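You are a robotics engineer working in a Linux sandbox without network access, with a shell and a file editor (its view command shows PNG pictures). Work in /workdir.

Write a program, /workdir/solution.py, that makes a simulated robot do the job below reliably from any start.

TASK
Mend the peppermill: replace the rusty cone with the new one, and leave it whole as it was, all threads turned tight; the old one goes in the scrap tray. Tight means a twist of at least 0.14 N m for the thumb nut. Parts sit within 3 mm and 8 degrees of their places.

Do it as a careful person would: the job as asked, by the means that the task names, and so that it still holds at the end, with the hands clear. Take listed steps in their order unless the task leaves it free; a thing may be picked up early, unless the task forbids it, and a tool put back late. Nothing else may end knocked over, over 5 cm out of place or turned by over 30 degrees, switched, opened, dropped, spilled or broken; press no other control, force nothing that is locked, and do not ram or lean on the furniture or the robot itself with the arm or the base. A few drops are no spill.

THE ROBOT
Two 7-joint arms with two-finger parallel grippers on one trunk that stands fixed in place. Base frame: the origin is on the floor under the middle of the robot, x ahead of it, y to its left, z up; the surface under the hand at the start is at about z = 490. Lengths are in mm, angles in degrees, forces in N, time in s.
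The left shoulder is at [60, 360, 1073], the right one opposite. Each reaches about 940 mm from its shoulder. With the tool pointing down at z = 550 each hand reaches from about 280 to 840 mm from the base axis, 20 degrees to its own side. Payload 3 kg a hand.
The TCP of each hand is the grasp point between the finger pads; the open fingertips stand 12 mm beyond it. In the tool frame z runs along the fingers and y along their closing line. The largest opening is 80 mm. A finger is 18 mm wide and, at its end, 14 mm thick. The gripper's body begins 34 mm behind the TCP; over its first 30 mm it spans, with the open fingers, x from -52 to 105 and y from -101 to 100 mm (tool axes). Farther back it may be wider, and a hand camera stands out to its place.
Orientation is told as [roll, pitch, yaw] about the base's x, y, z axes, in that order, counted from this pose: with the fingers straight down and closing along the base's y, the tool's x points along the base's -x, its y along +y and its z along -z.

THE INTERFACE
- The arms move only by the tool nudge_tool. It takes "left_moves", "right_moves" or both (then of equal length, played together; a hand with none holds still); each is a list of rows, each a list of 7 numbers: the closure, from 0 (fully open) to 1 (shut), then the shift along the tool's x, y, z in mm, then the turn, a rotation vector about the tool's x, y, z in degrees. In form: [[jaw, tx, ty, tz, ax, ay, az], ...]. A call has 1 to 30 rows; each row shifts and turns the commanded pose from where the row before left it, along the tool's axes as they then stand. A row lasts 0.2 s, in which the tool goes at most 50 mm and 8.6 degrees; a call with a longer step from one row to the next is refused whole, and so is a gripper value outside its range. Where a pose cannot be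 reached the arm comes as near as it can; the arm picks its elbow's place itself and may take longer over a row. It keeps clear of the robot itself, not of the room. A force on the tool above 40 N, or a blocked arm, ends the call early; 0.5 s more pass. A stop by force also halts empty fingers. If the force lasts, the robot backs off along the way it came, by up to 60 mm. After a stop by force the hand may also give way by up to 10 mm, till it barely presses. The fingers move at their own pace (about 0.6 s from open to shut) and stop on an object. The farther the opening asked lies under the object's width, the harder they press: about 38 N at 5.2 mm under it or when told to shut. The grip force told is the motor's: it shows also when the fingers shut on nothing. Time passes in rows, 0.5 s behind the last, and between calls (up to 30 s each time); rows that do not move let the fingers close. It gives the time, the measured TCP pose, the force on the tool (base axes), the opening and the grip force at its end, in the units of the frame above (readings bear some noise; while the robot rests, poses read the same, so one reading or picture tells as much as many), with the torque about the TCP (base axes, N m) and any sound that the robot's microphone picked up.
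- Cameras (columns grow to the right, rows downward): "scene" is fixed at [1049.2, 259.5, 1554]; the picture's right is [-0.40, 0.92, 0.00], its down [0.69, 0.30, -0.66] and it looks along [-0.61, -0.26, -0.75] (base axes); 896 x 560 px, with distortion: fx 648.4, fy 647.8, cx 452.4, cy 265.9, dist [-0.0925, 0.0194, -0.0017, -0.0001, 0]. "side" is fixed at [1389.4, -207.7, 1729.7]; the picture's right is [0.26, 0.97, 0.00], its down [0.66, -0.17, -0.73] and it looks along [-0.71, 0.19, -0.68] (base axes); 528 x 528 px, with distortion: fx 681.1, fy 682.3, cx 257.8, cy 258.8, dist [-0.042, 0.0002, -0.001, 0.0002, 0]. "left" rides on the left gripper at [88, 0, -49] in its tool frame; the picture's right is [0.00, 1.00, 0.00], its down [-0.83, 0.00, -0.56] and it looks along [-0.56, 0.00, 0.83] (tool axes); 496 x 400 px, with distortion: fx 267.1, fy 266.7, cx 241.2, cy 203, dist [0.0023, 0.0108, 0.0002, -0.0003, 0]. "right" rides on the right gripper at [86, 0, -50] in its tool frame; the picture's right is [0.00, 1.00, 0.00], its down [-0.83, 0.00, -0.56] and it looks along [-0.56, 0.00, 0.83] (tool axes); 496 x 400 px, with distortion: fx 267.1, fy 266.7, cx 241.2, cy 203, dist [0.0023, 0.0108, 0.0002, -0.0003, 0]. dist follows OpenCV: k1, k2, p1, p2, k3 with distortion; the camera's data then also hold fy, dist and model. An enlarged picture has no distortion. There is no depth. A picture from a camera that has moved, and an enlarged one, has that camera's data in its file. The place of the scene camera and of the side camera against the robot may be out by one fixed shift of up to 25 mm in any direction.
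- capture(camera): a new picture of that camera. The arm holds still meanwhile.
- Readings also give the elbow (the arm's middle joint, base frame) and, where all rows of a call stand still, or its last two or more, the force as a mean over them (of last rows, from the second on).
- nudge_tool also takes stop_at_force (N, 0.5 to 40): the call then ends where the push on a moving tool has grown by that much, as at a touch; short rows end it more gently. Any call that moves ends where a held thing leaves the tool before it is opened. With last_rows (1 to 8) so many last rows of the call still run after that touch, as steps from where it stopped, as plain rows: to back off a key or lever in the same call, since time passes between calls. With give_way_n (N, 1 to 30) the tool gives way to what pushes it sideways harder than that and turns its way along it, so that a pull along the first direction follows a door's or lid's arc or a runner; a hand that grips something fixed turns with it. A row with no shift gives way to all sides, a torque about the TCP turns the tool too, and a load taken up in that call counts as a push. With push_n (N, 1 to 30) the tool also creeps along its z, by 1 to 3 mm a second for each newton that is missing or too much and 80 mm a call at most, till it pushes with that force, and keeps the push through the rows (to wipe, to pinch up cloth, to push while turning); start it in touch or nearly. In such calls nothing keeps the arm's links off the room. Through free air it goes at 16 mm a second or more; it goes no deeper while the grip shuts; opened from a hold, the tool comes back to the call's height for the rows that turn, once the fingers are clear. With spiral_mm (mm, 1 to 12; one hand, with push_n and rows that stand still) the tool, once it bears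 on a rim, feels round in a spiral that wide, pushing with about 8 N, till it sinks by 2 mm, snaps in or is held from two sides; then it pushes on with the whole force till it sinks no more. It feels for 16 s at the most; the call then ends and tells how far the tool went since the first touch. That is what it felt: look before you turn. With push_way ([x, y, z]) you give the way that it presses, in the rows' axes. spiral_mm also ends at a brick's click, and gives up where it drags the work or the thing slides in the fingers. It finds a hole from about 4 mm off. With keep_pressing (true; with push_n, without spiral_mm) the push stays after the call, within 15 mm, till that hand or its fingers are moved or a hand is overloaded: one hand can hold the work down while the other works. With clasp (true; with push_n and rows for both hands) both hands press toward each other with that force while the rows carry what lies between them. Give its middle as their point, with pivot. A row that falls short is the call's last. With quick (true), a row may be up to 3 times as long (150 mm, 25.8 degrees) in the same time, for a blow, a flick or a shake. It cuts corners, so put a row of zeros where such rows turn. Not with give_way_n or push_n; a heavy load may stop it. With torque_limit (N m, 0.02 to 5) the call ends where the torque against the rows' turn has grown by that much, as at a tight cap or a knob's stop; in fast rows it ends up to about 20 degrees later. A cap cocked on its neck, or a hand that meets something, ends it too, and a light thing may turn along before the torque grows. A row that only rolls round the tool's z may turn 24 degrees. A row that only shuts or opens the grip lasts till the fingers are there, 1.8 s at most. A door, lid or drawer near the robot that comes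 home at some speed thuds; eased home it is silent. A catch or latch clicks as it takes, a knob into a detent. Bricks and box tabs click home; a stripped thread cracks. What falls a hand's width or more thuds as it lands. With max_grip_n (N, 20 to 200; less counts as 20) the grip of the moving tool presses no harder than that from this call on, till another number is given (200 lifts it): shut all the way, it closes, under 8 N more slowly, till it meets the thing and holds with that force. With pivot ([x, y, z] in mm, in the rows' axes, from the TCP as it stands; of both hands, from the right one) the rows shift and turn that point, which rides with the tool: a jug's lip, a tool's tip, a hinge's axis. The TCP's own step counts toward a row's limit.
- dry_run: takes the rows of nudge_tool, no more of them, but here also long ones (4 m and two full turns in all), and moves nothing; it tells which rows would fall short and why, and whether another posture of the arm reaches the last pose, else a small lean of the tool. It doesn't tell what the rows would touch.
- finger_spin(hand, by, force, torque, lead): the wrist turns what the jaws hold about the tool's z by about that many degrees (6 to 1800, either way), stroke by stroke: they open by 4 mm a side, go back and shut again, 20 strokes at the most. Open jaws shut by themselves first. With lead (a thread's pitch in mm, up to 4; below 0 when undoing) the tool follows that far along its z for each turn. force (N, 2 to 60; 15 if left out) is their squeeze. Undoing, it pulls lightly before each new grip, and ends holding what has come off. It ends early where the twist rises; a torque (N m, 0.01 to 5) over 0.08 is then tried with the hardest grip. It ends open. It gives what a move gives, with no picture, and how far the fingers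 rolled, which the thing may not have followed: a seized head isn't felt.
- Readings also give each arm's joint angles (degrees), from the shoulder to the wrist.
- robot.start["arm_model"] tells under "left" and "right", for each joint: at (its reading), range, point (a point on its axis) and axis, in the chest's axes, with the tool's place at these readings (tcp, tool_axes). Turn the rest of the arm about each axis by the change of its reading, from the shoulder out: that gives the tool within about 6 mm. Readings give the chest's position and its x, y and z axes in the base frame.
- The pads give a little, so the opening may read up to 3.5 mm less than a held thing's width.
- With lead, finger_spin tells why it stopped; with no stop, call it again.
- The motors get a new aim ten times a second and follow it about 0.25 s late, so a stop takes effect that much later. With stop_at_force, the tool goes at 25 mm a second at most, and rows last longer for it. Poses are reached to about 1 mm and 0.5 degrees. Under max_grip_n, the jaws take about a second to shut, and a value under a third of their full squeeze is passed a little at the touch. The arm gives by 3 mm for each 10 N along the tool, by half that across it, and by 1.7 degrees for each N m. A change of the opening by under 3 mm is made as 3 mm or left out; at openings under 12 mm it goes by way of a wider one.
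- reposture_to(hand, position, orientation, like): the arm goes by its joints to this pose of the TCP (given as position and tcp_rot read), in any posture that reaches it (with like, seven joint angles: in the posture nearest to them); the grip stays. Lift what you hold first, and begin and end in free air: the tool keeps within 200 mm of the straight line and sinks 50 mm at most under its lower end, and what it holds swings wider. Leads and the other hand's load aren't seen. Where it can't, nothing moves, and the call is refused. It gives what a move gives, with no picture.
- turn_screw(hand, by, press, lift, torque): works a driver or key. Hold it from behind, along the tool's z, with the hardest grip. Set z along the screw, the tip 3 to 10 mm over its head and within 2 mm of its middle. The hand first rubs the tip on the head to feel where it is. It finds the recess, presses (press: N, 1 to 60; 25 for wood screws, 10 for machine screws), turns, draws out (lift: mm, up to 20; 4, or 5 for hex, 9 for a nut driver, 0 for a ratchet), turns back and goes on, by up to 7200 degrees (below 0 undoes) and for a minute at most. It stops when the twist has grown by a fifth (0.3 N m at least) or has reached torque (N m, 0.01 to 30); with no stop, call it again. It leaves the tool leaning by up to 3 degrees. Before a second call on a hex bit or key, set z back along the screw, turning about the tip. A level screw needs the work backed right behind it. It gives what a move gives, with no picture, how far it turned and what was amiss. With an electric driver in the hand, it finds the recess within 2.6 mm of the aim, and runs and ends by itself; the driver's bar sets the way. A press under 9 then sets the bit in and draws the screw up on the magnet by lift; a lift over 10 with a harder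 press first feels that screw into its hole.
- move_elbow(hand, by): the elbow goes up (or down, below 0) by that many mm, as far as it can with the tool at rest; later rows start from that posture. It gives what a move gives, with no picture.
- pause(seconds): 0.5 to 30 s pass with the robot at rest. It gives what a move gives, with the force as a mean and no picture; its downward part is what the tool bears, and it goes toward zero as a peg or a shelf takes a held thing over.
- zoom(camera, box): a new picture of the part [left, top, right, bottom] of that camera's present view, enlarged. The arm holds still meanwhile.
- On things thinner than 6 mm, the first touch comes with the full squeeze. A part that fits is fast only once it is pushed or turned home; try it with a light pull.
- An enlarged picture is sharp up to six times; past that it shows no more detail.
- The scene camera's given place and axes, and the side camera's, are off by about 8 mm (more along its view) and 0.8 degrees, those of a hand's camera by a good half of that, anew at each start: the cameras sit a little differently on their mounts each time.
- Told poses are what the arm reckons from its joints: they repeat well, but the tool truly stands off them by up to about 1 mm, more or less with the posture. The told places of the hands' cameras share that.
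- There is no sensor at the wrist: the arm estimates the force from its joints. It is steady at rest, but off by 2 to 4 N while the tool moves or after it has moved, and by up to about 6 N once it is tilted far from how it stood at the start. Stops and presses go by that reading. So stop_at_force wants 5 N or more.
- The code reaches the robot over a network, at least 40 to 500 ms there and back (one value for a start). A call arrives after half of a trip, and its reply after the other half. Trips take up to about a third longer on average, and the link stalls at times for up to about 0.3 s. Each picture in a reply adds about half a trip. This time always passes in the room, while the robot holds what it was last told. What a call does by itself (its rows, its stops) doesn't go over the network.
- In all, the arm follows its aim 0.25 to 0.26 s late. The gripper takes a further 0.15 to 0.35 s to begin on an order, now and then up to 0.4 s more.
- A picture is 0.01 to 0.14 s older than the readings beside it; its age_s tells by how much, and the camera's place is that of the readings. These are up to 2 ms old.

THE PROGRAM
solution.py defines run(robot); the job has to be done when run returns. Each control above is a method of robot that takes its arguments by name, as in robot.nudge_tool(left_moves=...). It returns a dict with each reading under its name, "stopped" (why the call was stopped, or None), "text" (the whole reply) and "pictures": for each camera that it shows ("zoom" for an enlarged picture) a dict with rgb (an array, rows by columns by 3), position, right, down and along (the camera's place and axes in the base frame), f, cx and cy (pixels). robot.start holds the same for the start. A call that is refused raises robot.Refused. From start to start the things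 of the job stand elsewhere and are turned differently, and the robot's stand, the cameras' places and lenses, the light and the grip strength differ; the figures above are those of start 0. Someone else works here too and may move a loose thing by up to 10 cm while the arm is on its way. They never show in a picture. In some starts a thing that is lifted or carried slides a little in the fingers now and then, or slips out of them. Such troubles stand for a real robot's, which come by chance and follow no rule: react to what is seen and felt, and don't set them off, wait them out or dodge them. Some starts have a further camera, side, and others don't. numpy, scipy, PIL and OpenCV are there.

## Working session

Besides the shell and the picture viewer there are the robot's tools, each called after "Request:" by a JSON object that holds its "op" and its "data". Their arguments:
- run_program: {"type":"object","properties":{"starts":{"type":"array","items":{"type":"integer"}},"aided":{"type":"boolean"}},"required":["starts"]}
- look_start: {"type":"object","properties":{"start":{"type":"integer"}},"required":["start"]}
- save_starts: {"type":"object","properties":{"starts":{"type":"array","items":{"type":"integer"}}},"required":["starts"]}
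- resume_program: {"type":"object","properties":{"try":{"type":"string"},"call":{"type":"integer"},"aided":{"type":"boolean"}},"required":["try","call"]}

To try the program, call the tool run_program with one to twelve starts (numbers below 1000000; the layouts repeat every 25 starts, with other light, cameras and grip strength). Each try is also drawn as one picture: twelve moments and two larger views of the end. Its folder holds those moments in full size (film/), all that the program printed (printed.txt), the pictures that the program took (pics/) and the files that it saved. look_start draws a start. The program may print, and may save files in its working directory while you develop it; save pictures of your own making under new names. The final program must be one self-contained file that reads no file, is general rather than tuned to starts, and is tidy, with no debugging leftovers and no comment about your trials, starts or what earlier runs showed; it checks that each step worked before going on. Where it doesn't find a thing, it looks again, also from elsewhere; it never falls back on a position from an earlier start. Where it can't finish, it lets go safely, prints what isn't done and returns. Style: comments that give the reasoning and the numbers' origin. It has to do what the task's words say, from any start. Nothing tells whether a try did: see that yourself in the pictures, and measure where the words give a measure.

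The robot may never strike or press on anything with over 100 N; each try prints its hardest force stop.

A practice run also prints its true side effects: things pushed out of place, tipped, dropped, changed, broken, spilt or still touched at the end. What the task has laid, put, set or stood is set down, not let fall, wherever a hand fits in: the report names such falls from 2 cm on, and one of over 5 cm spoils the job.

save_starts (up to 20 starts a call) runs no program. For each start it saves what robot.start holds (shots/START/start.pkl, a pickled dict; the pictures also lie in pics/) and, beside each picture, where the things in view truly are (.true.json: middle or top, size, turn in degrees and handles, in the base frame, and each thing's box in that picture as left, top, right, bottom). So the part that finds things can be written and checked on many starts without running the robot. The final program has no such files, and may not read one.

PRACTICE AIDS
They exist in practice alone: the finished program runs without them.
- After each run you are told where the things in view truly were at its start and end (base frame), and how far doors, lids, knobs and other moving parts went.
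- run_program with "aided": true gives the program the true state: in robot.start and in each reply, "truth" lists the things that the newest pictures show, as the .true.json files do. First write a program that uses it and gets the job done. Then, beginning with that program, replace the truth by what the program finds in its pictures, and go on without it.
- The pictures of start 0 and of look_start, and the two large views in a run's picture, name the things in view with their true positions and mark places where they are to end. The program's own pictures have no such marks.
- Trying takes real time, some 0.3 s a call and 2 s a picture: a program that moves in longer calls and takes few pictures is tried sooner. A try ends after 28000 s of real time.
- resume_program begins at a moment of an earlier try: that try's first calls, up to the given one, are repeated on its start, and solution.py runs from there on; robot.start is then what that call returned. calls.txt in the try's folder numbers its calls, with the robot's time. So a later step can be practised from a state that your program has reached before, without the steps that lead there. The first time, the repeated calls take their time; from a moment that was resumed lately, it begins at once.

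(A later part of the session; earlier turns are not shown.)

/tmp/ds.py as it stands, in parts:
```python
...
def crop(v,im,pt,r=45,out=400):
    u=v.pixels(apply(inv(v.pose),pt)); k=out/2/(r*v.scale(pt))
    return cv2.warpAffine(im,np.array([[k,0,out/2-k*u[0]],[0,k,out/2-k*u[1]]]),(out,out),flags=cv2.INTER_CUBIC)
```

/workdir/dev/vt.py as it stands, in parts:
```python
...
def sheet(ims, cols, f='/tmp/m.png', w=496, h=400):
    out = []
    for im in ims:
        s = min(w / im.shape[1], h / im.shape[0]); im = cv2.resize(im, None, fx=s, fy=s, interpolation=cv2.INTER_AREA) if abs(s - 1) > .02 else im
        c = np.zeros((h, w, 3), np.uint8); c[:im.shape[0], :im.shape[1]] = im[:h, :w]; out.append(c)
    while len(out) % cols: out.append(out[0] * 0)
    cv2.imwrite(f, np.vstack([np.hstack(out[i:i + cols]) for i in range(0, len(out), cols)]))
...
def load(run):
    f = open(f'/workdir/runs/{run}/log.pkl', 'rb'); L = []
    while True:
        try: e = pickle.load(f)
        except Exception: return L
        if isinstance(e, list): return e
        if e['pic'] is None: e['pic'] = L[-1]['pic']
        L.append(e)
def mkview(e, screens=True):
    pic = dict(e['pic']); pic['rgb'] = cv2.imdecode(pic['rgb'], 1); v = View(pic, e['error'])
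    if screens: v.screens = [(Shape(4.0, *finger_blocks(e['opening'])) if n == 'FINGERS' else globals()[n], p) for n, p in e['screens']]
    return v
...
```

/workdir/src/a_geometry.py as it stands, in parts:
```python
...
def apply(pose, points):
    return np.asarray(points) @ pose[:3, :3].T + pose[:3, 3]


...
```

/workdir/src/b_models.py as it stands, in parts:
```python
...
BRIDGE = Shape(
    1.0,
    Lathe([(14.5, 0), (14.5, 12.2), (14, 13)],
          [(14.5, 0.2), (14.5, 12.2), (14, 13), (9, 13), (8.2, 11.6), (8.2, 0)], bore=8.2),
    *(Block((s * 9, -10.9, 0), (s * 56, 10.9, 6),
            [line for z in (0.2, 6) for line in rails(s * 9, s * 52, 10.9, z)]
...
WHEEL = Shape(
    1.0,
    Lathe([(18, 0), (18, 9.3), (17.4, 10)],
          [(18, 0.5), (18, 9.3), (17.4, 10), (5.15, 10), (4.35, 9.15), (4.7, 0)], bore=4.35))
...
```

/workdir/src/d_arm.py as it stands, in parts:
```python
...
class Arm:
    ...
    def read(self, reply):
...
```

Request:
{"op": "run_program", "data": {"starts": [100,101,102,103,104,105,106,107,108,109,110,111], "aided": true}}

```text
start 100: the program ran to its end; ended at 637 s after 324 calls; force stops 0; side effects: none; picture: runs/036_start100/film.png
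truly, at the start (base frame, mm): peppermill middle [718.0, 46.0, 866.0], turned -69.0 degrees; new cone middle [739.0, 168.0, 806.0], turned -175.0 degrees; mill bridge middle [722.0, 48.0, 908.0], turned -69.0 degrees; setting wheel middle [722.0, 48.0, 921.0], turned -69.0 degrees; mill crank middle [736.0, 10.0, 946.0], turned -69.0 degrees; thumb nut middle [722.0, 48.0, 951.0], turned -69.0 degrees; rusty cone middle [722.0, 48.0, 894.0], turned -69.0 degrees; scrap tray top [683.0, -125.0, 788.0], turned -89.0 degrees; green work board middle [754.0, 35.0, 777.0], turned -89.0 degrees; scrap tray middle [683.0, -125.0, 795.0], turned -89.0 degrees
truly, at the end (base frame, mm): peppermill middle [720.0, 47.0, 866.0], turned -69.0 degrees; new cone middle [725.0, 49.0, 894.0], turned -175.0 degrees; mill bridge middle [725.0, 50.0, 908.0], turned -69.0 degrees; setting wheel middle [725.0, 49.0, 921.0], turned -80.0 degrees; mill crank middle [737.0, 11.0, 945.0], turned -72.0 degrees; thumb nut middle [724.0, 49.0, 951.0], turned -29.0 degrees; rusty cone middle [682.0, -125.0, 810.0], turned -70.0 degrees; scrap tray top [683.0, -125.0, 788.0], turned -89.0 degrees; green work board middle [754.0, 35.0, 777.0], turned -89.0 degrees
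The mill is mended.

start 101: the program ran to its end; ended at 720 s after 419 calls; force stops 0; side effects: none; picture: runs/036_start101/film.png
truly, at the start (base frame, mm): peppermill middle [759.0, 104.0, 866.0], turned -114.0 degrees; new cone middle [765.0, 272.0, 806.0], turned -56.0 degrees; mill bridge middle [763.0, 102.0, 908.0], turned -114.0 degrees; setting wheel middle [763.0, 102.0, 921.0], turned -114.0 degrees; mill crank middle [747.0, 65.0, 946.0], turned -114.0 degrees; thumb nut middle [763.0, 102.0, 951.0], turned -114.0 degrees; rusty cone middle [763.0, 102.0, 894.0], turned -114.0 degrees; scrap tray top [729.0, -72.0, 788.0], turned -90.0 degrees; scrap tray middle [729.0, -72.0, 795.0], turned -90.0 degrees; green work board middle [803.0, 87.0, 777.0], turned -90.0 degrees
truly, at the end (base frame, mm): peppermill middle [761.0, 103.0, 866.0], turned -114.0 degrees; new cone middle [766.0, 101.0, 894.0], turned -57.0 degrees; mill bridge middle [766.0, 102.0, 908.0], turned -114.0 degrees; setting wheel middle [765.0, 101.0, 921.0], turned -117.0 degrees; mill crank middle [749.0, 64.0, 945.0], turned -114.0 degrees; thumb nut middle [765.0, 101.0, 951.0], turned -165.0 degrees; rusty cone middle [729.0, -72.0, 810.0], turned -114.0 degrees; scrap tray top [729.0, -72.0, 788.0], turned -90.0 degrees; green work board middle [803.0, 87.0, 777.0], turned -90.0 degrees
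Trying again: the thumb nut slipped out of the fingers.
Trying again: the crank did not go down to its seat.
Trying again: the thumb nut is not tight.
The mill is mended.

start 102: the program ran to its end; ended at 697 s after 325 calls; force stops 0; side effects: none; picture: runs/036_start102/film.png
truly, at the start (base frame, mm): peppermill middle [767.0, 52.0, 866.0], turned -72.0 degrees; new cone middle [708.0, 185.0, 806.0], turned -11.0 degrees; mill bridge middle [771.0, 54.0, 908.0], turned -72.0 degrees; setting wheel middle [771.0, 54.0, 921.0], turned -72.0 degrees; mill crank middle [784.0, 15.0, 946.0], turned -72.0 degrees; thumb nut middle [771.0, 54.0, 951.0], turned -72.0 degrees; rusty cone middle [771.0, 54.0, 894.0], turned -72.0 degrees; scrap tray top [700.0, -100.0, 788.0], turned -83.0 degrees; scrap tray middle [700.0, -100.0, 795.0], turned -83.0 degrees
truly, at the end (base frame, mm): peppermill middle [760.0, 52.0, 866.0], turned -71.0 degrees; new cone middle [764.0, 53.0, 894.0], turned -13.0 degrees; mill bridge middle [764.0, 54.0, 908.0], turned -71.0 degrees; setting wheel middle [765.0, 53.0, 921.0], turned -72.0 degrees; mill crank middle [775.0, 15.0, 945.0], turned -75.0 degrees; thumb nut middle [764.0, 53.0, 951.0], turned 62.0 degrees; rusty cone middle [701.0, -99.0, 810.0], turned -72.0 degrees; scrap tray top [700.0, -100.0, 788.0], turned -83.0 degrees
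Trying again: the arm was stopped: stopped in row 4 (left hand): the force on the tool changed by as much as was asked; the commanded pose now lies on the row's line, as far along as the tool got.
Trying again: the bridge slipped out of the fingers.
The mill is mended.

start 103: the program ran to its end; ended at 663 s after 346 calls; force stops 0; side effects: none; picture: runs/036_start103/film.png
truly, at the start (base frame, mm): peppermill middle [763.0, 181.0, 866.0], turned -95.0 degrees; new cone middle [743.0, 315.0, 806.0], turned 7.0 degrees; mill bridge middle [767.0, 181.0, 908.0], turned -95.0 degrees; setting wheel middle [767.0, 181.0, 921.0], turned -95.0 degrees; mill crank middle [763.0, 141.0, 946.0], turned -95.0 degrees; thumb nut middle [767.0, 181.0, 951.0], turned -95.0 degrees; rusty cone middle [767.0, 181.0, 894.0], turned -95.0 degrees; scrap tray top [685.0, -24.0, 788.0], turned -89.0 degrees; scrap tray middle [685.0, -24.0, 795.0], turned -89.0 degrees
truly, at the end (base frame, mm): peppermill middle [762.0, 181.0, 866.0], turned -96.0 degrees; new cone middle [766.0, 181.0, 894.0], turned 6.0 degrees; mill bridge middle [766.0, 182.0, 908.0], turned -96.0 degrees; setting wheel middle [766.0, 181.0, 921.0], turned -97.0 degrees; mill crank middle [760.0, 141.0, 945.0], turned -99.0 degrees; thumb nut middle [766.0, 181.0, 951.0], turned 25.0 degrees; rusty cone middle [686.0, -24.0, 810.0], turned -98.0 degrees; scrap tray top [685.0, -24.0, 788.0], turned -89.0 degrees
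The mill is mended.

start 104: the program ran to its end; ended at 774 s after 388 calls; force stops 0; side effects: none; picture: runs/036_start104/film.png
truly, at the start (base frame, mm): peppermill middle [792.0, 164.0, 866.0], turned -89.0 degrees; new cone middle [829.0, 389.0, 782.0], turned -2.0 degrees; mill bridge middle [796.0, 164.0, 908.0], turned -89.0 degrees; setting wheel middle [796.0, 164.0, 921.0], turned -89.0 degrees; mill crank middle [797.0, 124.0, 945.0], turned -89.0 degrees; thumb nut middle [796.0, 164.0, 951.0], turned -89.0 degrees; rusty cone middle [796.0, 164.0, 894.0], turned -89.0 degrees; scrap tray top [775.0, -28.0, 788.0], turned -90.0 degrees; scrap tray middle [775.0, -28.0, 795.0], turned -90.0 degrees
truly, at the end (base frame, mm): peppermill middle [789.0, 163.0, 866.0], turned -89.0 degrees; new cone middle [793.0, 164.0, 894.0], turned -88.0 degrees; mill bridge middle [794.0, 165.0, 908.0], turned -89.0 degrees; setting wheel middle [793.0, 163.0, 921.0], turned -91.0 degrees; mill crank middle [792.0, 123.0, 945.0], turned -92.0 degrees; thumb nut middle [793.0, 163.0, 951.0], turned -101.0 degrees; rusty cone middle [750.0, -27.0, 810.0], turned -89.0 degrees; scrap tray top [775.0, -28.0, 788.0], turned -90.0 degrees
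Trying again: the fingers did not close on the new cone.
The mill is mended.

start 105: the program ran to its end; ended at 848 s after 424 calls; force stops 0; side effects: none; picture: runs/036_start105/film.png
truly, at the start (base frame, mm): peppermill middle [805.0, 150.0, 866.0], turned -110.0 degrees; new cone middle [724.0, 280.0, 806.0], turned -92.0 degrees; mill bridge middle [810.0, 149.0, 908.0], turned -110.0 degrees; setting wheel middle [810.0, 149.0, 921.0], turned -110.0 degrees; mill crank middle [796.0, 111.0, 946.0], turned -110.0 degrees; thumb nut middle [810.0, 149.0, 951.0], turned -110.0 degrees; rusty cone middle [810.0, 149.0, 894.0], turned -110.0 degrees; scrap tray top [677.0, -27.0, 788.0], turned -92.0 degrees; scrap tray middle [677.0, -27.0, 795.0], turned -92.0 degrees
truly, at the end (base frame, mm): peppermill middle [804.0, 151.0, 866.0], turned -111.0 degrees; new cone middle [808.0, 150.0, 894.0], turned -94.0 degrees; mill bridge middle [808.0, 151.0, 908.0], turned 70.0 degrees; setting wheel middle [809.0, 150.0, 921.0], turned -112.0 degrees; mill crank middle [793.0, 112.0, 945.0], turned -112.0 degrees; thumb nut middle [808.0, 150.0, 951.0], turned -126.0 degrees; rusty cone middle [678.0, -27.0, 810.0], turned -110.0 degrees; scrap tray top [677.0, -27.0, 788.0], turned -92.0 degrees
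Trying again: the bridge slipped out of the fingers.
Trying again: the bridge slipped out of the fingers.
The mill is mended.

start 106: the program ran to its end; ended at 648 s after 363 calls; force stops 0; side effects: none; picture: runs/036_start106/film.png
truly, at the start (base frame, mm): peppermill middle [762.0, 12.0, 866.0], turned -74.0 degrees; new cone middle [799.0, 134.0, 806.0], turned -72.0 degrees; mill bridge middle [766.0, 14.0, 908.0], turned -74.0 degrees; setting wheel middle [766.0, 14.0, 921.0], turned -73.0 degrees; mill crank middle [778.0, -25.0, 945.0], turned -73.0 degrees; thumb nut middle [766.0, 14.0, 951.0], turned -74.0 degrees; rusty cone middle [766.0, 14.0, 894.0], turned -74.0 degrees; scrap tray top [742.0, -129.0, 788.0], turned -84.0 degrees
truly, at the end (base frame, mm): peppermill middle [764.0, 15.0, 866.0], turned -74.0 degrees; new cone middle [768.0, 17.0, 894.0], turned -73.0 degrees; mill bridge middle [768.0, 17.0, 908.0], turned -74.0 degrees; setting wheel middle [768.0, 17.0, 921.0], turned -75.0 degrees; mill crank middle [780.0, -22.0, 945.0], turned -73.0 degrees; thumb nut middle [768.0, 17.0, 951.0], turned -92.0 degrees; rusty cone middle [715.0, -130.0, 810.0], turned -116.0 degrees; scrap tray top [742.0, -129.0, 788.0], turned -84.0 degrees
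The mill is mended.

start 107: the program ran to its end; ended at 666 s after 357 calls; force stops 0; side effects: none; picture: runs/036_start107/film.png
truly, at the start (base frame, mm): peppermill middle [725.0, 119.0, 866.0], turned -63.0 degrees; new cone middle [708.0, 250.0, 806.0], turned -168.0 degrees; mill bridge middle [729.0, 121.0, 908.0], turned -63.0 degrees; setting wheel middle [729.0, 121.0, 921.0], turned -63.0 degrees; mill crank middle [747.0, 86.0, 946.0], turned -63.0 degrees; thumb nut middle [729.0, 121.0, 951.0], turned -63.0 degrees; rusty cone middle [729.0, 122.0, 894.0], turned -63.0 degrees; scrap tray top [638.0, -58.0, 788.0], turned -88.0 degrees; scrap tray middle [638.0, -58.0, 795.0], turned -88.0 degrees
truly, at the end (base frame, mm): peppermill middle [720.0, 121.0, 866.0], turned -62.0 degrees; new cone middle [724.0, 123.0, 894.0], turned -165.0 degrees; mill bridge middle [724.0, 124.0, 908.0], turned -62.0 degrees; setting wheel middle [724.0, 123.0, 921.0], turned -64.0 degrees; mill crank middle [743.0, 87.0, 945.0], turned -63.0 degrees; thumb nut middle [724.0, 123.0, 951.0], turned -72.0 degrees; rusty cone middle [638.0, -58.0, 810.0], turned -61.0 degrees; scrap tray top [638.0, -58.0, 788.0], turned -88.0 degrees
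The mill is mended.

start 108: the program ran to its end; ended at 573 s after 312 calls; force stops 0; side effects: none; picture: runs/036_start108/film.png
truly, at the start (base frame, mm): peppermill middle [768.0, 14.0, 866.0], turned -118.0 degrees; new cone middle [789.0, 163.0, 806.0], turned -138.0 degrees; mill bridge middle [771.0, 12.0, 908.0], turned -118.0 degrees; setting wheel middle [771.0, 12.0, 921.0], turned -118.0 degrees; mill crank middle [752.0, -24.0, 946.0], turned -118.0 degrees; thumb nut middle [771.0, 11.0, 951.0], turned -118.0 degrees; rusty cone middle [772.0, 12.0, 894.0], turned -118.0 degrees; scrap tray top [731.0, -153.0, 788.0], turned -87.0 degrees; scrap tray middle [731.0, -153.0, 795.0], turned -87.0 degrees
truly, at the end (base frame, mm): peppermill middle [762.0, 16.0, 866.0], turned -119.0 degrees; new cone middle [766.0, 14.0, 894.0], turned -143.0 degrees; mill bridge middle [766.0, 15.0, 908.0], turned -119.0 degrees; setting wheel middle [766.0, 14.0, 921.0], turned -121.0 degrees; mill crank middle [745.0, -20.0, 945.0], turned -121.0 degrees; thumb nut middle [766.0, 14.0, 951.0], turned -170.0 degrees; rusty cone middle [704.0, -153.0, 810.0], turned -120.0 degrees; scrap tray top [731.0, -153.0, 788.0], turned -87.0 degrees
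The mill is mended.

start 109: the program ran to its end; ended at 624 s after 326 calls; force stops 0; side effects: none; picture: runs/036_start109/film.png
truly, at the start (base frame, mm): peppermill middle [781.0, 122.0, 866.0], turned -118.0 degrees; new cone middle [733.0, 256.0, 806.0], turned 140.0 degrees; mill bridge middle [785.0, 120.0, 908.0], turned -118.0 degrees; setting wheel middle [785.0, 120.0, 921.0], turned -118.0 degrees; mill crank middle [767.0, 84.0, 946.0], turned -118.0 degrees; thumb nut middle [785.0, 120.0, 951.0], turned -118.0 degrees; rusty cone middle [785.0, 120.0, 894.0], turned -118.0 degrees; scrap tray top [696.0, -58.0, 788.0], turned -86.0 degrees; scrap tray middle [696.0, -58.0, 795.0], turned -86.0 degrees
truly, at the end (base frame, mm): peppermill middle [777.0, 128.0, 866.0], turned -118.0 degrees; new cone middle [781.0, 126.0, 894.0], turned 139.0 degrees; mill bridge middle [781.0, 126.0, 908.0], turned 63.0 degrees; setting wheel middle [781.0, 126.0, 921.0], turned -120.0 degrees; mill crank middle [760.0, 91.0, 945.0], turned -121.0 degrees; thumb nut middle [781.0, 126.0, 951.0], turned 4.0 degrees; rusty cone middle [696.0, -57.0, 810.0], turned -118.0 degrees; scrap tray top [696.0, -58.0, 788.0], turned -86.0 degrees
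The mill is mended.

start 110: the program ran to its end; ended at 702 s after 385 calls; force stops 0; side effects: none; picture: runs/036_start110/film.png
truly, at the start (base frame, mm): peppermill middle [731.0, 78.0, 866.0], turned -92.0 degrees; new cone middle [741.0, 366.0, 782.0], turned 141.0 degrees; mill bridge middle [736.0, 78.0, 908.0], turned -92.0 degrees; setting wheel middle [736.0, 78.0, 921.0], turned -92.0 degrees; mill crank middle [734.0, 38.0, 946.0], turned -92.0 degrees; thumb nut middle [736.0, 78.0, 951.0], turned -92.0 degrees; rusty cone middle [736.0, 78.0, 894.0], turned -92.0 degrees; scrap tray top [678.0, -46.0, 788.0], turned -92.0 degrees
truly, at the end (base frame, mm): peppermill middle [729.0, 77.0, 866.0], turned -94.0 degrees; new cone middle [733.0, 77.0, 894.0], turned 155.0 degrees; mill bridge middle [734.0, 77.0, 908.0], turned -94.0 degrees; setting wheel middle [733.0, 77.0, 921.0], turned -95.0 degrees; mill crank middle [729.0, 37.0, 945.0], turned -96.0 degrees; thumb nut middle [733.0, 77.0, 951.0], turned -148.0 degrees; rusty cone middle [678.0, -46.0, 810.0], turned -72.0 degrees; scrap tray top [678.0, -46.0, 788.0], turned -92.0 degrees
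The mill is mended.

start 111: the program ran to its end; ended at 630 s after 327 calls; force stops 0; side effects: none; picture: runs/036_start111/film.png
truly, at the start (base frame, mm): peppermill middle [750.0, 95.0, 866.0], turned -102.0 degrees; new cone middle [668.0, 279.0, 806.0], turned 152.0 degrees; mill bridge middle [754.0, 95.0, 908.0], turned -102.0 degrees; setting wheel middle [754.0, 95.0, 921.0], turned -102.0 degrees; mill crank middle [746.0, 55.0, 946.0], turned -102.0 degrees; thumb nut middle [754.0, 95.0, 951.0], turned -102.0 degrees; rusty cone middle [754.0, 95.0, 894.0], turned -102.0 degrees; scrap tray top [633.0, -88.0, 788.0], turned -90.0 degrees; scrap tray middle [633.0, -88.0, 795.0], turned -90.0 degrees; green work board middle [709.0, 69.0, 777.0], turned -90.0 degrees
truly, at the end (base frame, mm): peppermill middle [746.0, 98.0, 866.0], turned -101.0 degrees; new cone middle [750.0, 97.0, 894.0], turned 148.0 degrees; mill bridge middle [750.0, 96.0, 908.0], turned -101.0 degrees; setting wheel middle [751.0, 97.0, 921.0], turned -103.0 degrees; mill crank middle [740.0, 59.0, 945.0], turned -105.0 degrees; thumb nut middle [751.0, 97.0, 951.0], turned -101.0 degrees; rusty cone middle [633.0, -89.0, 810.0], turned -101.0 degrees; scrap tray top [633.0, -88.0, 788.0], turned -90.0 degrees
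The mill is mended.
```

```bash
cd /workdir; echo 109; grep "bridge\|BRIDGE" runs/036_start109/log.txt | grep -v "score 0\.[0-2]\|score -" | cut -c1-200; echo 100; grep "wheel\|WHEEL" runs/036_start100/log.txt | cut -c1-200;  echo 102; grep -B6 -A3 "SETBACK the arm" runs/036_start102/log.txt | cut -c1-220
```

```text
109
17|39 SEE see_on_spindle BRIDGE 0.51 [785.21 119.39 902.06 y62.2 t0.3] 0.7s
122|257 STEP park bridge
124|262 GRASP bridge [781.78 123.14 902.38 y62.7 t0.0] tool [ 781.78  123.14  916.88 -117.28    0.      0.  ] askew 0 truth [782.0, 124.0, 908.0] tilt 0 off [-0.2 -0.9  0.9]
130|272 SEE tight BRIDGE 0.71 [781.06 122.66 952.01 y62.6 t0.4]
130|272 SEE see_hold BRIDGE 0.71 [780.84 122.22 951.70 y62.6 t0.6] 0.4s
130|272 HOLD bridge [ -0.24  -0.     0.22 179.98   0.2   -0.  ] -> [  -1.07   -0.2     0.5  -179.87   -0.21    0.11]
130|272 DO set_on_table bridge
168|345 STEP put_on bridge
168|345 DO pick_up bridge
170|349 SEE see_close BRIDGE 0.05 [549.37 354.01 770.41 y-146.3 t0.4] 0.5s
170|349 DO find_lost bridge
171|351 DO search bridge
177|362 LYING bridge at [484. 346. 792.] score 0.75 [465.89 338.44 770.23 y18.7 t0.0] gap 0.0 truth [466.0, 339.0, 776.0] tilt 0 off [-0.1 -0.6  0.7] 28s
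179|384 SEE see_close BRIDGE 0.77 [464.88 338.34 769.82 y18.6 t0.5] 0.9s
179|384 GRASP bridge [464.88 338.34 769.82 y18.6 t0.5] tool [ 464.99  338.32  784.32 -161.36    0.07    0.44] askew 0 truth [466.0, 339.0, 776.0] tilt 0 off [-1.1 -0.7  0.3]
187|397 SEE tight BRIDGE 0.71 [781.17 124.07 960.91 y62.6 t0.2]
187|397 SEE see_hold BRIDGE 0.73 [780.98 123.71 960.65 y62.6 t0.3] 0.4s
187|397 HOLD bridge [  0.32  -0.03  -0.12 179.85   0.1   -0.19] -> [  0.14  -0.42   0.49 179.91   0.    -0.13]
100
108|237 STEP park setting wheel
110|241 GRASP setting wheel [723.13 49.25 916.13 y110.9 t0.0] tool [ 723.13   49.25  929.63 -114.12    0.      0.  ] askew 0 truth [723.0, 49.0, 921.0] tilt 0 off [0.1 0.2 0.1]
116|250 SEE tight WHEEL 0.75 [722.71 49.64 952.74 y110.9 t0.2]
116|250 SEE see_hold WHEEL 0.75 [722.68 49.58 952.70 y110.8 t0.2] 0.2s
116|250 HOLD setting wheel [ -0.41  -0.03  -0.13 135.12   0.1   -0.2 ] -> [ -0.46   0.37  -0.24 135.11   0.08  -0.02]
116|250 DO set_on_table setting wheel
184|386 STEP put_on setting wheel
184|386 DO pick_up setting wheel
186|390 SEE see_close WHEEL 0.82 [530.32 176.83 770.09 y110.8 t0.1] 0.1s
186|390 GRASP setting wheel [530.32 176.83 770.09 y110.8 t0.1] tool [530.3  176.83 783.59 -69.23  -0.01  -0.09] askew 0 truth [530.0, 177.0, 775.0] tilt 0 off [ 0.3 -0.2  0.1]
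194|402 SEE tight WHEEL 0.70 [723.38 49.21 961.45 y111.3 t0.3]
194|402 SEE see_hold WHEEL 0.70 [723.35 49.27 961.50 y111.3 t0.3] 0.4s
194|402 HOLD setting wheel [  -0.06   -0.01   -0.39 -179.87    0.05   -0.08] -> [   0.02    0.14   -0.75 -179.87   -0.11   -0.13]
102
99|238  N5  [767.3, 52.5, 967.7] [-0.2, 0.2, -69.2] F [1.0, -0.1, -1.0] Tz -0.19 o 36.9 0.0 
99|238 RESID [-0.55 -0.08  0.45] 0.28
100|240  N7 {'stop_at_force': 7.0} [767.5, 52.3, 939.4] [-0.2, 0.3, -69.2] F [1.1, 0.1, 1.3] Tz -0.11 o 36.9 0.0 
101|242  N2  [767.5, 52.3, 939.8] [-0.2, 0.2, -69.2] F [0.9, -0.1, 1.4] Tz -0.1 o 36.9 0.0 
102|243  N1  [767.4, 52.6, 940.2] [-0.1, -0.1, -68.9] F [1.3, 0.3, 0.8] Tz -0.04 o 22.6 42.6 
103|245  N7 {'stop_at_force': 10.0} [767.3, 52.7, 940.6] [-0.1, 0.0, -68.9] F [-1.1, 1.8, -1.0] Tz -0.11 o 22.6 42.8 ['stopped in row 4 (left hand): TOUCH']
103|245 SETBACK the arm was stopped: stopped in row 4 (left hand): the force on the tool changed by as much as was asked; the commanded pose now lies on the row's line, as far along as the tool got
104|245 SEE tight CRANK 0.51 [767.46 52.90 927.54 y-69.0 t3.4]
104|245 SEE see_hold CRANK 0.56 [767.27 53.44 927.46 y-68.9 t5.6] 0.8s
104|245 HOLD crank [ 0.49 -0.01  0.04  0.01  0.1  -0.1 ] -> [-0.61  0.24 -0.3  -0.    5.58 -0.09]
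```

```bash
cd /workdir; echo 101; grep -B14 -A16 "SETBACK the crank" runs/036_start101/log.txt | cut -c1-200;  grep -B48 "SETBACK the thumb nut is not" runs/036_start101/log.txt | grep " N" | sed 's/.*Tz //' | cut -d' ' -f1 | tr '\n' ' '; echo; grep -A70 "SETBACK the thumb nut is not" runs/036_start101/log.txt | grep " N\|STEP" | sed 's/.*Tz //' | cut -d' ' -f1-2 | tr '\n' ' '; grep "see_on_spindle NUT" runs/036_start101/log.txt | tail -12 | cut -c1-120
```

```text
101
223|439  N2  [604.8, 214.0, 784.5] [0.0, 2.0, -157.1] F [1.1, -1.9, -1.7] Tz 0.01 o 36.6 0.0 
224|441  N1  [604.7, 214.0, 784.4] [0.0, 2.0, -157.2] F [0.6, -1.9, -1.9] Tz -0.01 o 22.4 41.0 
225|443  N7 {'stop_at_force': 9.0} [604.6, 213.9, 813.4] [0.0, 2.1, -157.1] F [1.3, 0.0, -1.7] Tz -0.41 o 22.4 41.0 
226|446  N15  [765.3, 101.1, 974.3] [0.2, 0.1, -114.0] F [0.3, 0.3, -1.5] Tz -0.07 o 22.4 40.8 
227|446 SEE see_mill MILL 0.77 [765.31 100.69 784.70 y65.9 t0.0] 0.3s
228|446 SEE tight CRANK 0.57 [765.83 100.07 961.26 y-114.3 t1.2]
228|446 SEE see_hold CRANK 0.59 [765.80 100.11 961.16 y-114.3 t1.9] 0.4s
228|446 HOLD crank [-0.37  0.01 -0.26 -0.19  0.07  0.06] -> [-1.02  0.89 -0.46  0.34  1.14  0.12]
229|449  N4  [766.1, 101.8, 966.8] [0.2, -0.9, -113.5] F [0.7, -0.2, -1.1] Tz 0.0 o 22.4 40.8 
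229|449 RESID [ 0.33  1.16 -0.08] 0.25
230|450  N3  [766.0, 101.8, 966.8] [0.2, -0.9, -113.5] F [0.8, -0.3, -1.0] Tz 0.01 o 22.4 41.5 
231|452  N8 {'stop_at_force': 14.0} [765.5, 101.7, 953.3] [0.2, -0.9, -113.5] F [0.6, -1.7, -1.3] Tz -0.11 o 22.4 40.7 
232|454  N3 {'stop_at_force': 9.0} [765.3, 101.9, 949.2] [0.2, -0.9, -113.5] F [1.0, -1.1, -2.2] Tz -0.06 o 22.4 40.7 ['stopped in row 3 (left hand): TOUCH']
233|455  N5 {'stop_at_force': 10.0} [765.1, 101.2, 966.1] [0.2, -0.9, -113.5] F [-0.3, 0.3, -1.7] Tz -0.32 o 22.4 41.2 
233|455 SETBACK the crank did not go down to its seat
234|457  N4  [765.4, 101.3, 974.2] [0.2, -0.9, -113.5] F [-0.2, -1.1, -2.5] Tz -0.21 o 22.4 40.4 
234|457 RESID [-0.4   0.72  0.53] 0.25
235|457 SEE see_mill MILL 0.76 [765.21 100.54 784.88 y66.1 t0.0] 0.1s
236|457 SEE tight CRANK 0.58 [765.73 100.17 961.24 y-113.7 t0.4]
236|457 SEE see_hold CRANK 0.59 [765.86 100.39 961.37 y-113.8 t0.6] 0.6s
236|457 HOLD crank [-1.02  0.89 -0.46  0.34  1.14  0.12] -> [-0.99  0.71 -0.52  0.22  1.25  0.03]
237|459  N4  [765.2, 101.0, 966.8] [0.1, -1.3, -113.5] F [0.0, -0.7, -0.5] Tz -0.12 o 22.4 40.5 
237|459 RESID [-0.57  0.52  0.05] 0.09
238|460  N3  [765.2, 101.0, 966.8] [0.1, -1.3, -113.5] F [0.1, -0.8, -0.5] Tz -0.13 o 22.4 40.8 
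239|462  N8 {'stop_at_force': 14.0} [765.2, 101.5, 953.6] [0.1, -1.3, -113.5] F [0.9, -1.3, -1.2] Tz 0.11 o 22.4 41.0 
240|464  N3 {'stop_at_force': 9.0} [765.2, 101.7, 944.5] [0.1, -1.3, -113.5] F [-0.7, -0.4, -1.8] Tz 0.0 o 22.4 40.8 
241|466  N7 {'stop_at_force': 6.0} [765.2, 101.8, 939.8] [0.1, -1.3, -113.5] F [-0.7, 0.0, -0.1] Tz -0.01 o 22.4 41.0 ['stopped in row 7 (left hand): TOUCH']
241|466 CONTACT -0.04
242|467  N1  [765.2, 101.9, 939.7] [0.1, -1.3, -113.5] F [-0.7, 0.0, -0.3] Tz 0.0 o 36.6 0.0 
243|468  N5  [765.0, 101.7, 995.0] [0.1, -1.3, -113.5] F [-0.8, -0.2, -1.9] Tz -0.39 o 36.6 0.0 
243|468 STEP fasten
-0.17 -0.17 -0.07 -0.13 298|577 -0.15 -0.2 -0.21 -0.09 -0.3 -0.18 -0.44 -0.27 -0.27 -0.25 -0.16 -0.2 -0.1 -0.17 -0.2 -0.36 -0.28 -0.2 -0.29 -0.13 -0.25 -0.14 -0.25 -0.17 -0.24 -0.29 -0.23 -0.39 -0.25 -0.15 -0.18 -0.18 -0.11 -0.13 -0.18 
-0.18 o -0.27 o -0.21 o -0.29 o -0.26 o -0.26 o 343|627 SEE -0.17 o -0.19 o -0.19 o -0.07 o -0.11 o 0.06 o -0.15 o 0.02 o -0.01 o 0.15 o -0.25 o -0.17 o -0.1 o 0.0 o -0.07 o -0.15 o 0.05 o -0.07 o -0.06 o 0.11 o 0.07 o -0.15 o -0.15 o 379|654 STEP -0.12 o 382|658 STEP -0.11 o -0.02 o -0.26 o -0.25 o -0.16 o -0.16 o -0.19 o -0.32 o 394|686 STEP 60|131 SEE see_on_spindle NUT 0.70 [763.44 101.28 943.80 y66.0 t0.2] 0.2s
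67|144 SEE see_on_spindle NUT 0.65 [763.45 101.14 944.74 y65.9 t0.1] 0.2s
74|158 SEE see_on_spindle NUT 0.64 [763.43 101.18 945.94 y68.1 t0.2] 0.3s
83|173 SEE see_on_spindle NUT 0.60 [763.46 101.18 947.07 y65.8 t0.2] 0.3s
262|507 SEE see_on_spindle NUT 0.56 [764.22 100.93 946.71 y67.1 t0.2] 0.4s
269|522 SEE see_on_spindle NUT 0.52 [764.22 100.98 945.81 y65.0 t0.2] 0.3s
276|537 SEE see_on_spindle NUT 0.58 [764.10 100.96 944.79 y65.6 t0.2] 0.3s
283|553 SEE see_on_spindle NUT 0.67 [764.12 100.54 943.93 y65.6 t0.4] 0.7s
290|566 SEE see_on_spindle NUT 0.66 [763.90 100.69 942.77 y65.6 t0.2] 0.4s
298|577 SEE see_on_spindle NUT 0.68 [763.78 100.76 942.56 y65.6 t0.2] 0.3s
343|627 SEE see_on_spindle NUT 0.67 [764.49 100.68 941.26 y65.5 t0.2] 0.2s
401|698 SEE see_on_spindle NUT 0.75 [764.70 100.74 940.66 y65.5 t0.4] 0.2s
```

```bash
cd /workdir; cat > /tmp/t4.py <<'E'
exec(open('/tmp/ds.py').read())
ims=[]
for run in ('036_start109','036_start100','036_start103','036_start107'):
    L=load(run)
    for e in L:
        if e['shape']=='BRIDGE' and e['tag']=='see_close' and e['share']>.5:
            v=mkview(e); ims.append(crop(v,v.rgb[:,:,::-1].copy(),apply(e['pose'],BRIDGE.middle),r=62,out=400)); break
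    for e in L:
        if e['shape']=='WHEEL' and e['tag']=='see_close' and e['share']>.5:
            v=mkview(e); ims.append(crop(v,v.rgb[:,:,::-1].copy(),apply(e['pose'],WHEEL.middle),r=25,out=400)); break
sheet(ims,4,w=400,h=400)
E
python3 /tmp/t4.py
```

```text
(no output)
```

View /tmp/m.png

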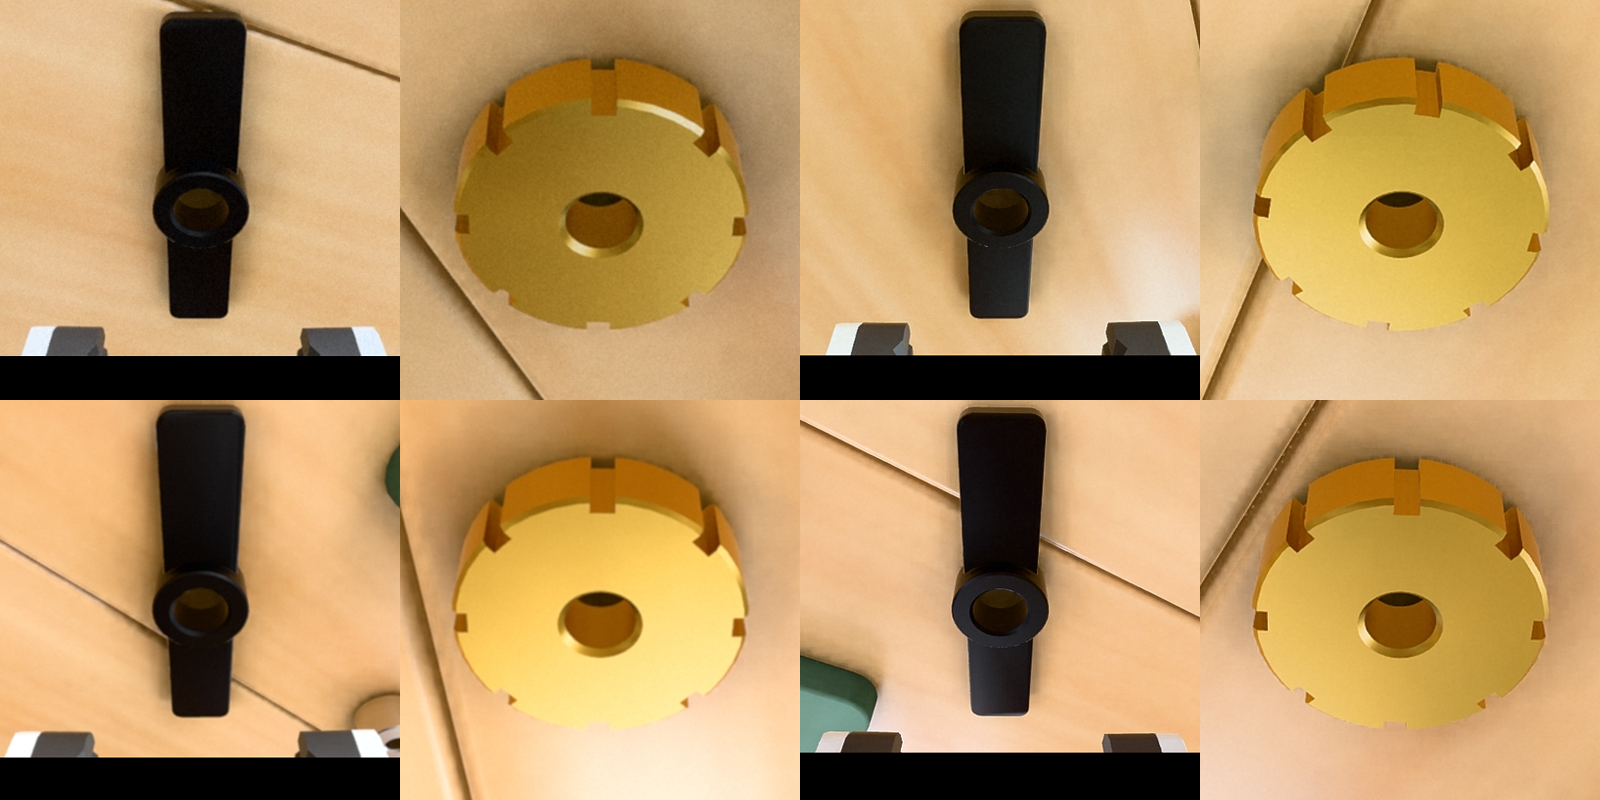

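```bash
cd /workdir; grep -A8 "^104|245 HOLD" runs/036_start102/log.txt | cut -c1-220; grep "see_mill" runs/036_start102/log.txt | cut -c1-90 | awk '{print $1,$6,$7,$9}' | tr '\n' ';'; echo; grep -h "SETBACK the arm" runs/0[1-3]*/log.txt | cut -c1-100 | wc -l;  grep -l "SETBACK the arm" runs/0[1-3]*/log.txt; grep -h -B3 "SETBACK the arm" runs/0[2-3]*/log.txt | grep " N" | grep stopped | cut -c1-170
```

```text
104|245 HOLD crank [ 0.49 -0.01  0.04  0.01  0.1  -0.1 ] -> [-0.61  0.24 -0.3  -0.    5.58 -0.09]
104|245 DO set_on_table crank
104|245 FOOTING 0
105|252  N24  [547.4, 133.0, 835.3] [0.0, -5.5, -159.1] F [1.2, 0.4, -0.6] Tz -0.16 o 22.6 42.7 
105|252 RESID [-0.15  0.5  -0.75] 0.11
106|255  N10 {'stop_at_force': 6.0} [547.1, 133.0, 795.6] [0.0, -5.5, -159.1] F [0.6, 0.2, -0.7] Tz -0.07 o 22.6 43.0 
107|257  N8 {'stop_at_force': 6.0} [547.4, 132.9, 783.6] [0.0, -5.5, -159.1] F [-1.4, 1.4, 2.3] Tz 0.07 o 22.6 43.1 
107|257 CONTACT -inf
108|259  N1  [547.4, 132.9, 783.2] [0.0, -5.4, -159.1] F [-0.6, 1.2, 2.2] Tz 0.09 o 36.5 0.1 
17|43 [770.84 53.06 y18.6;35|97 [770.66 53.32 y108.4;39|103 [770.54 53.05 y108.3;46|119 [769.86 53.07 y108.4;53|133 [769.25 53.12 y108.5;60|149 [768.48 53.25 y108.4;67|163 [768.27 53.19 y108.5;74|178 [767.78 53.33 y108.5;83|196 [767.10 53.59 y108.5;97|233 [767.18 53.04 y108.9;111|265 [766.44 53.37 y109.1;124|296 [766.93 53.00 y109.1;132|313 [766.43 53.38 y109.1;135|324 [766.92 52.68 y109.1;148|354 [766.38 52.91 y109.2;171|401 [766.73 53.16 y109.1;188|438 [767.17 53.23 y109.6;205|471 [766.92 53.14 y109.3;222|506 [766.99 53.09 y109.6;239|540 [766.48 53.31 y108.9;249|563 [765.81 53.29 y108.7;256|580 [765.50 53.01 y108.7;263|594 [765.07 53.04 y108.7;270|609 [764.95 52.85 y108.7;277|624 [764.75 53.02 y108.7;284|638 [764.28 53.13 y108.8;291|651 [764.25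 53.04 y108.7;298|660 [764.04 52.79 y108.7;307|672 [763.66 53.32 y108.9;310|674 [763.80 53.33 y109.0;312|676 [763.91 53.20 y109.0;314|678 [764.16 53.21 y108.7;316|680 [763.96 53.55 y108.8;318|682 [764.18 53.14 y108.7;322|688 [764.00 53.35 y108.8;
4
runs/018_start32/log.txt
runs/024_start2/log.txt
runs/036_start102/log.txt
378|1181  N22  [438.3, -315.7, 1037.7] [-0.9, -4.5, -48.8] F [-0.8, 1.0, 0.3] Tz 0.02 o 40.0 0.1 ['left hand out of reach, approached as far as the arm can: row 12 (row 1
378|1181 SETBACK the arm was stopped: stopped in row 12 (right hand): the force on the tool passed its limit at 40 N (the readings are from after the stop) (hand on the o
380|1184  N15  [442.4, -311.2, 1074.4] [1.7, -4.9, -50.1] F [1.4, 1.2, -0.1] Tz 0.11 o 40.0 0.0 ['stopped in row 6 (right hand): the force on the tool passed its limit at
380|1184 SETBACK the arm was stopped: stopped in row 6 (right hand): the force on the tool passed its limit at 40 N (the readings are from after the stop) (hand on the ot
103|245  N7 {'stop_at_force': 10.0} [767.3, 52.7, 940.6] [-0.1, 0.0, -68.9] F [-1.1, 1.8, -1.0] Tz -0.11 o 22.6 42.8 ['stopped in row 4 (left hand): TOUCH']
```

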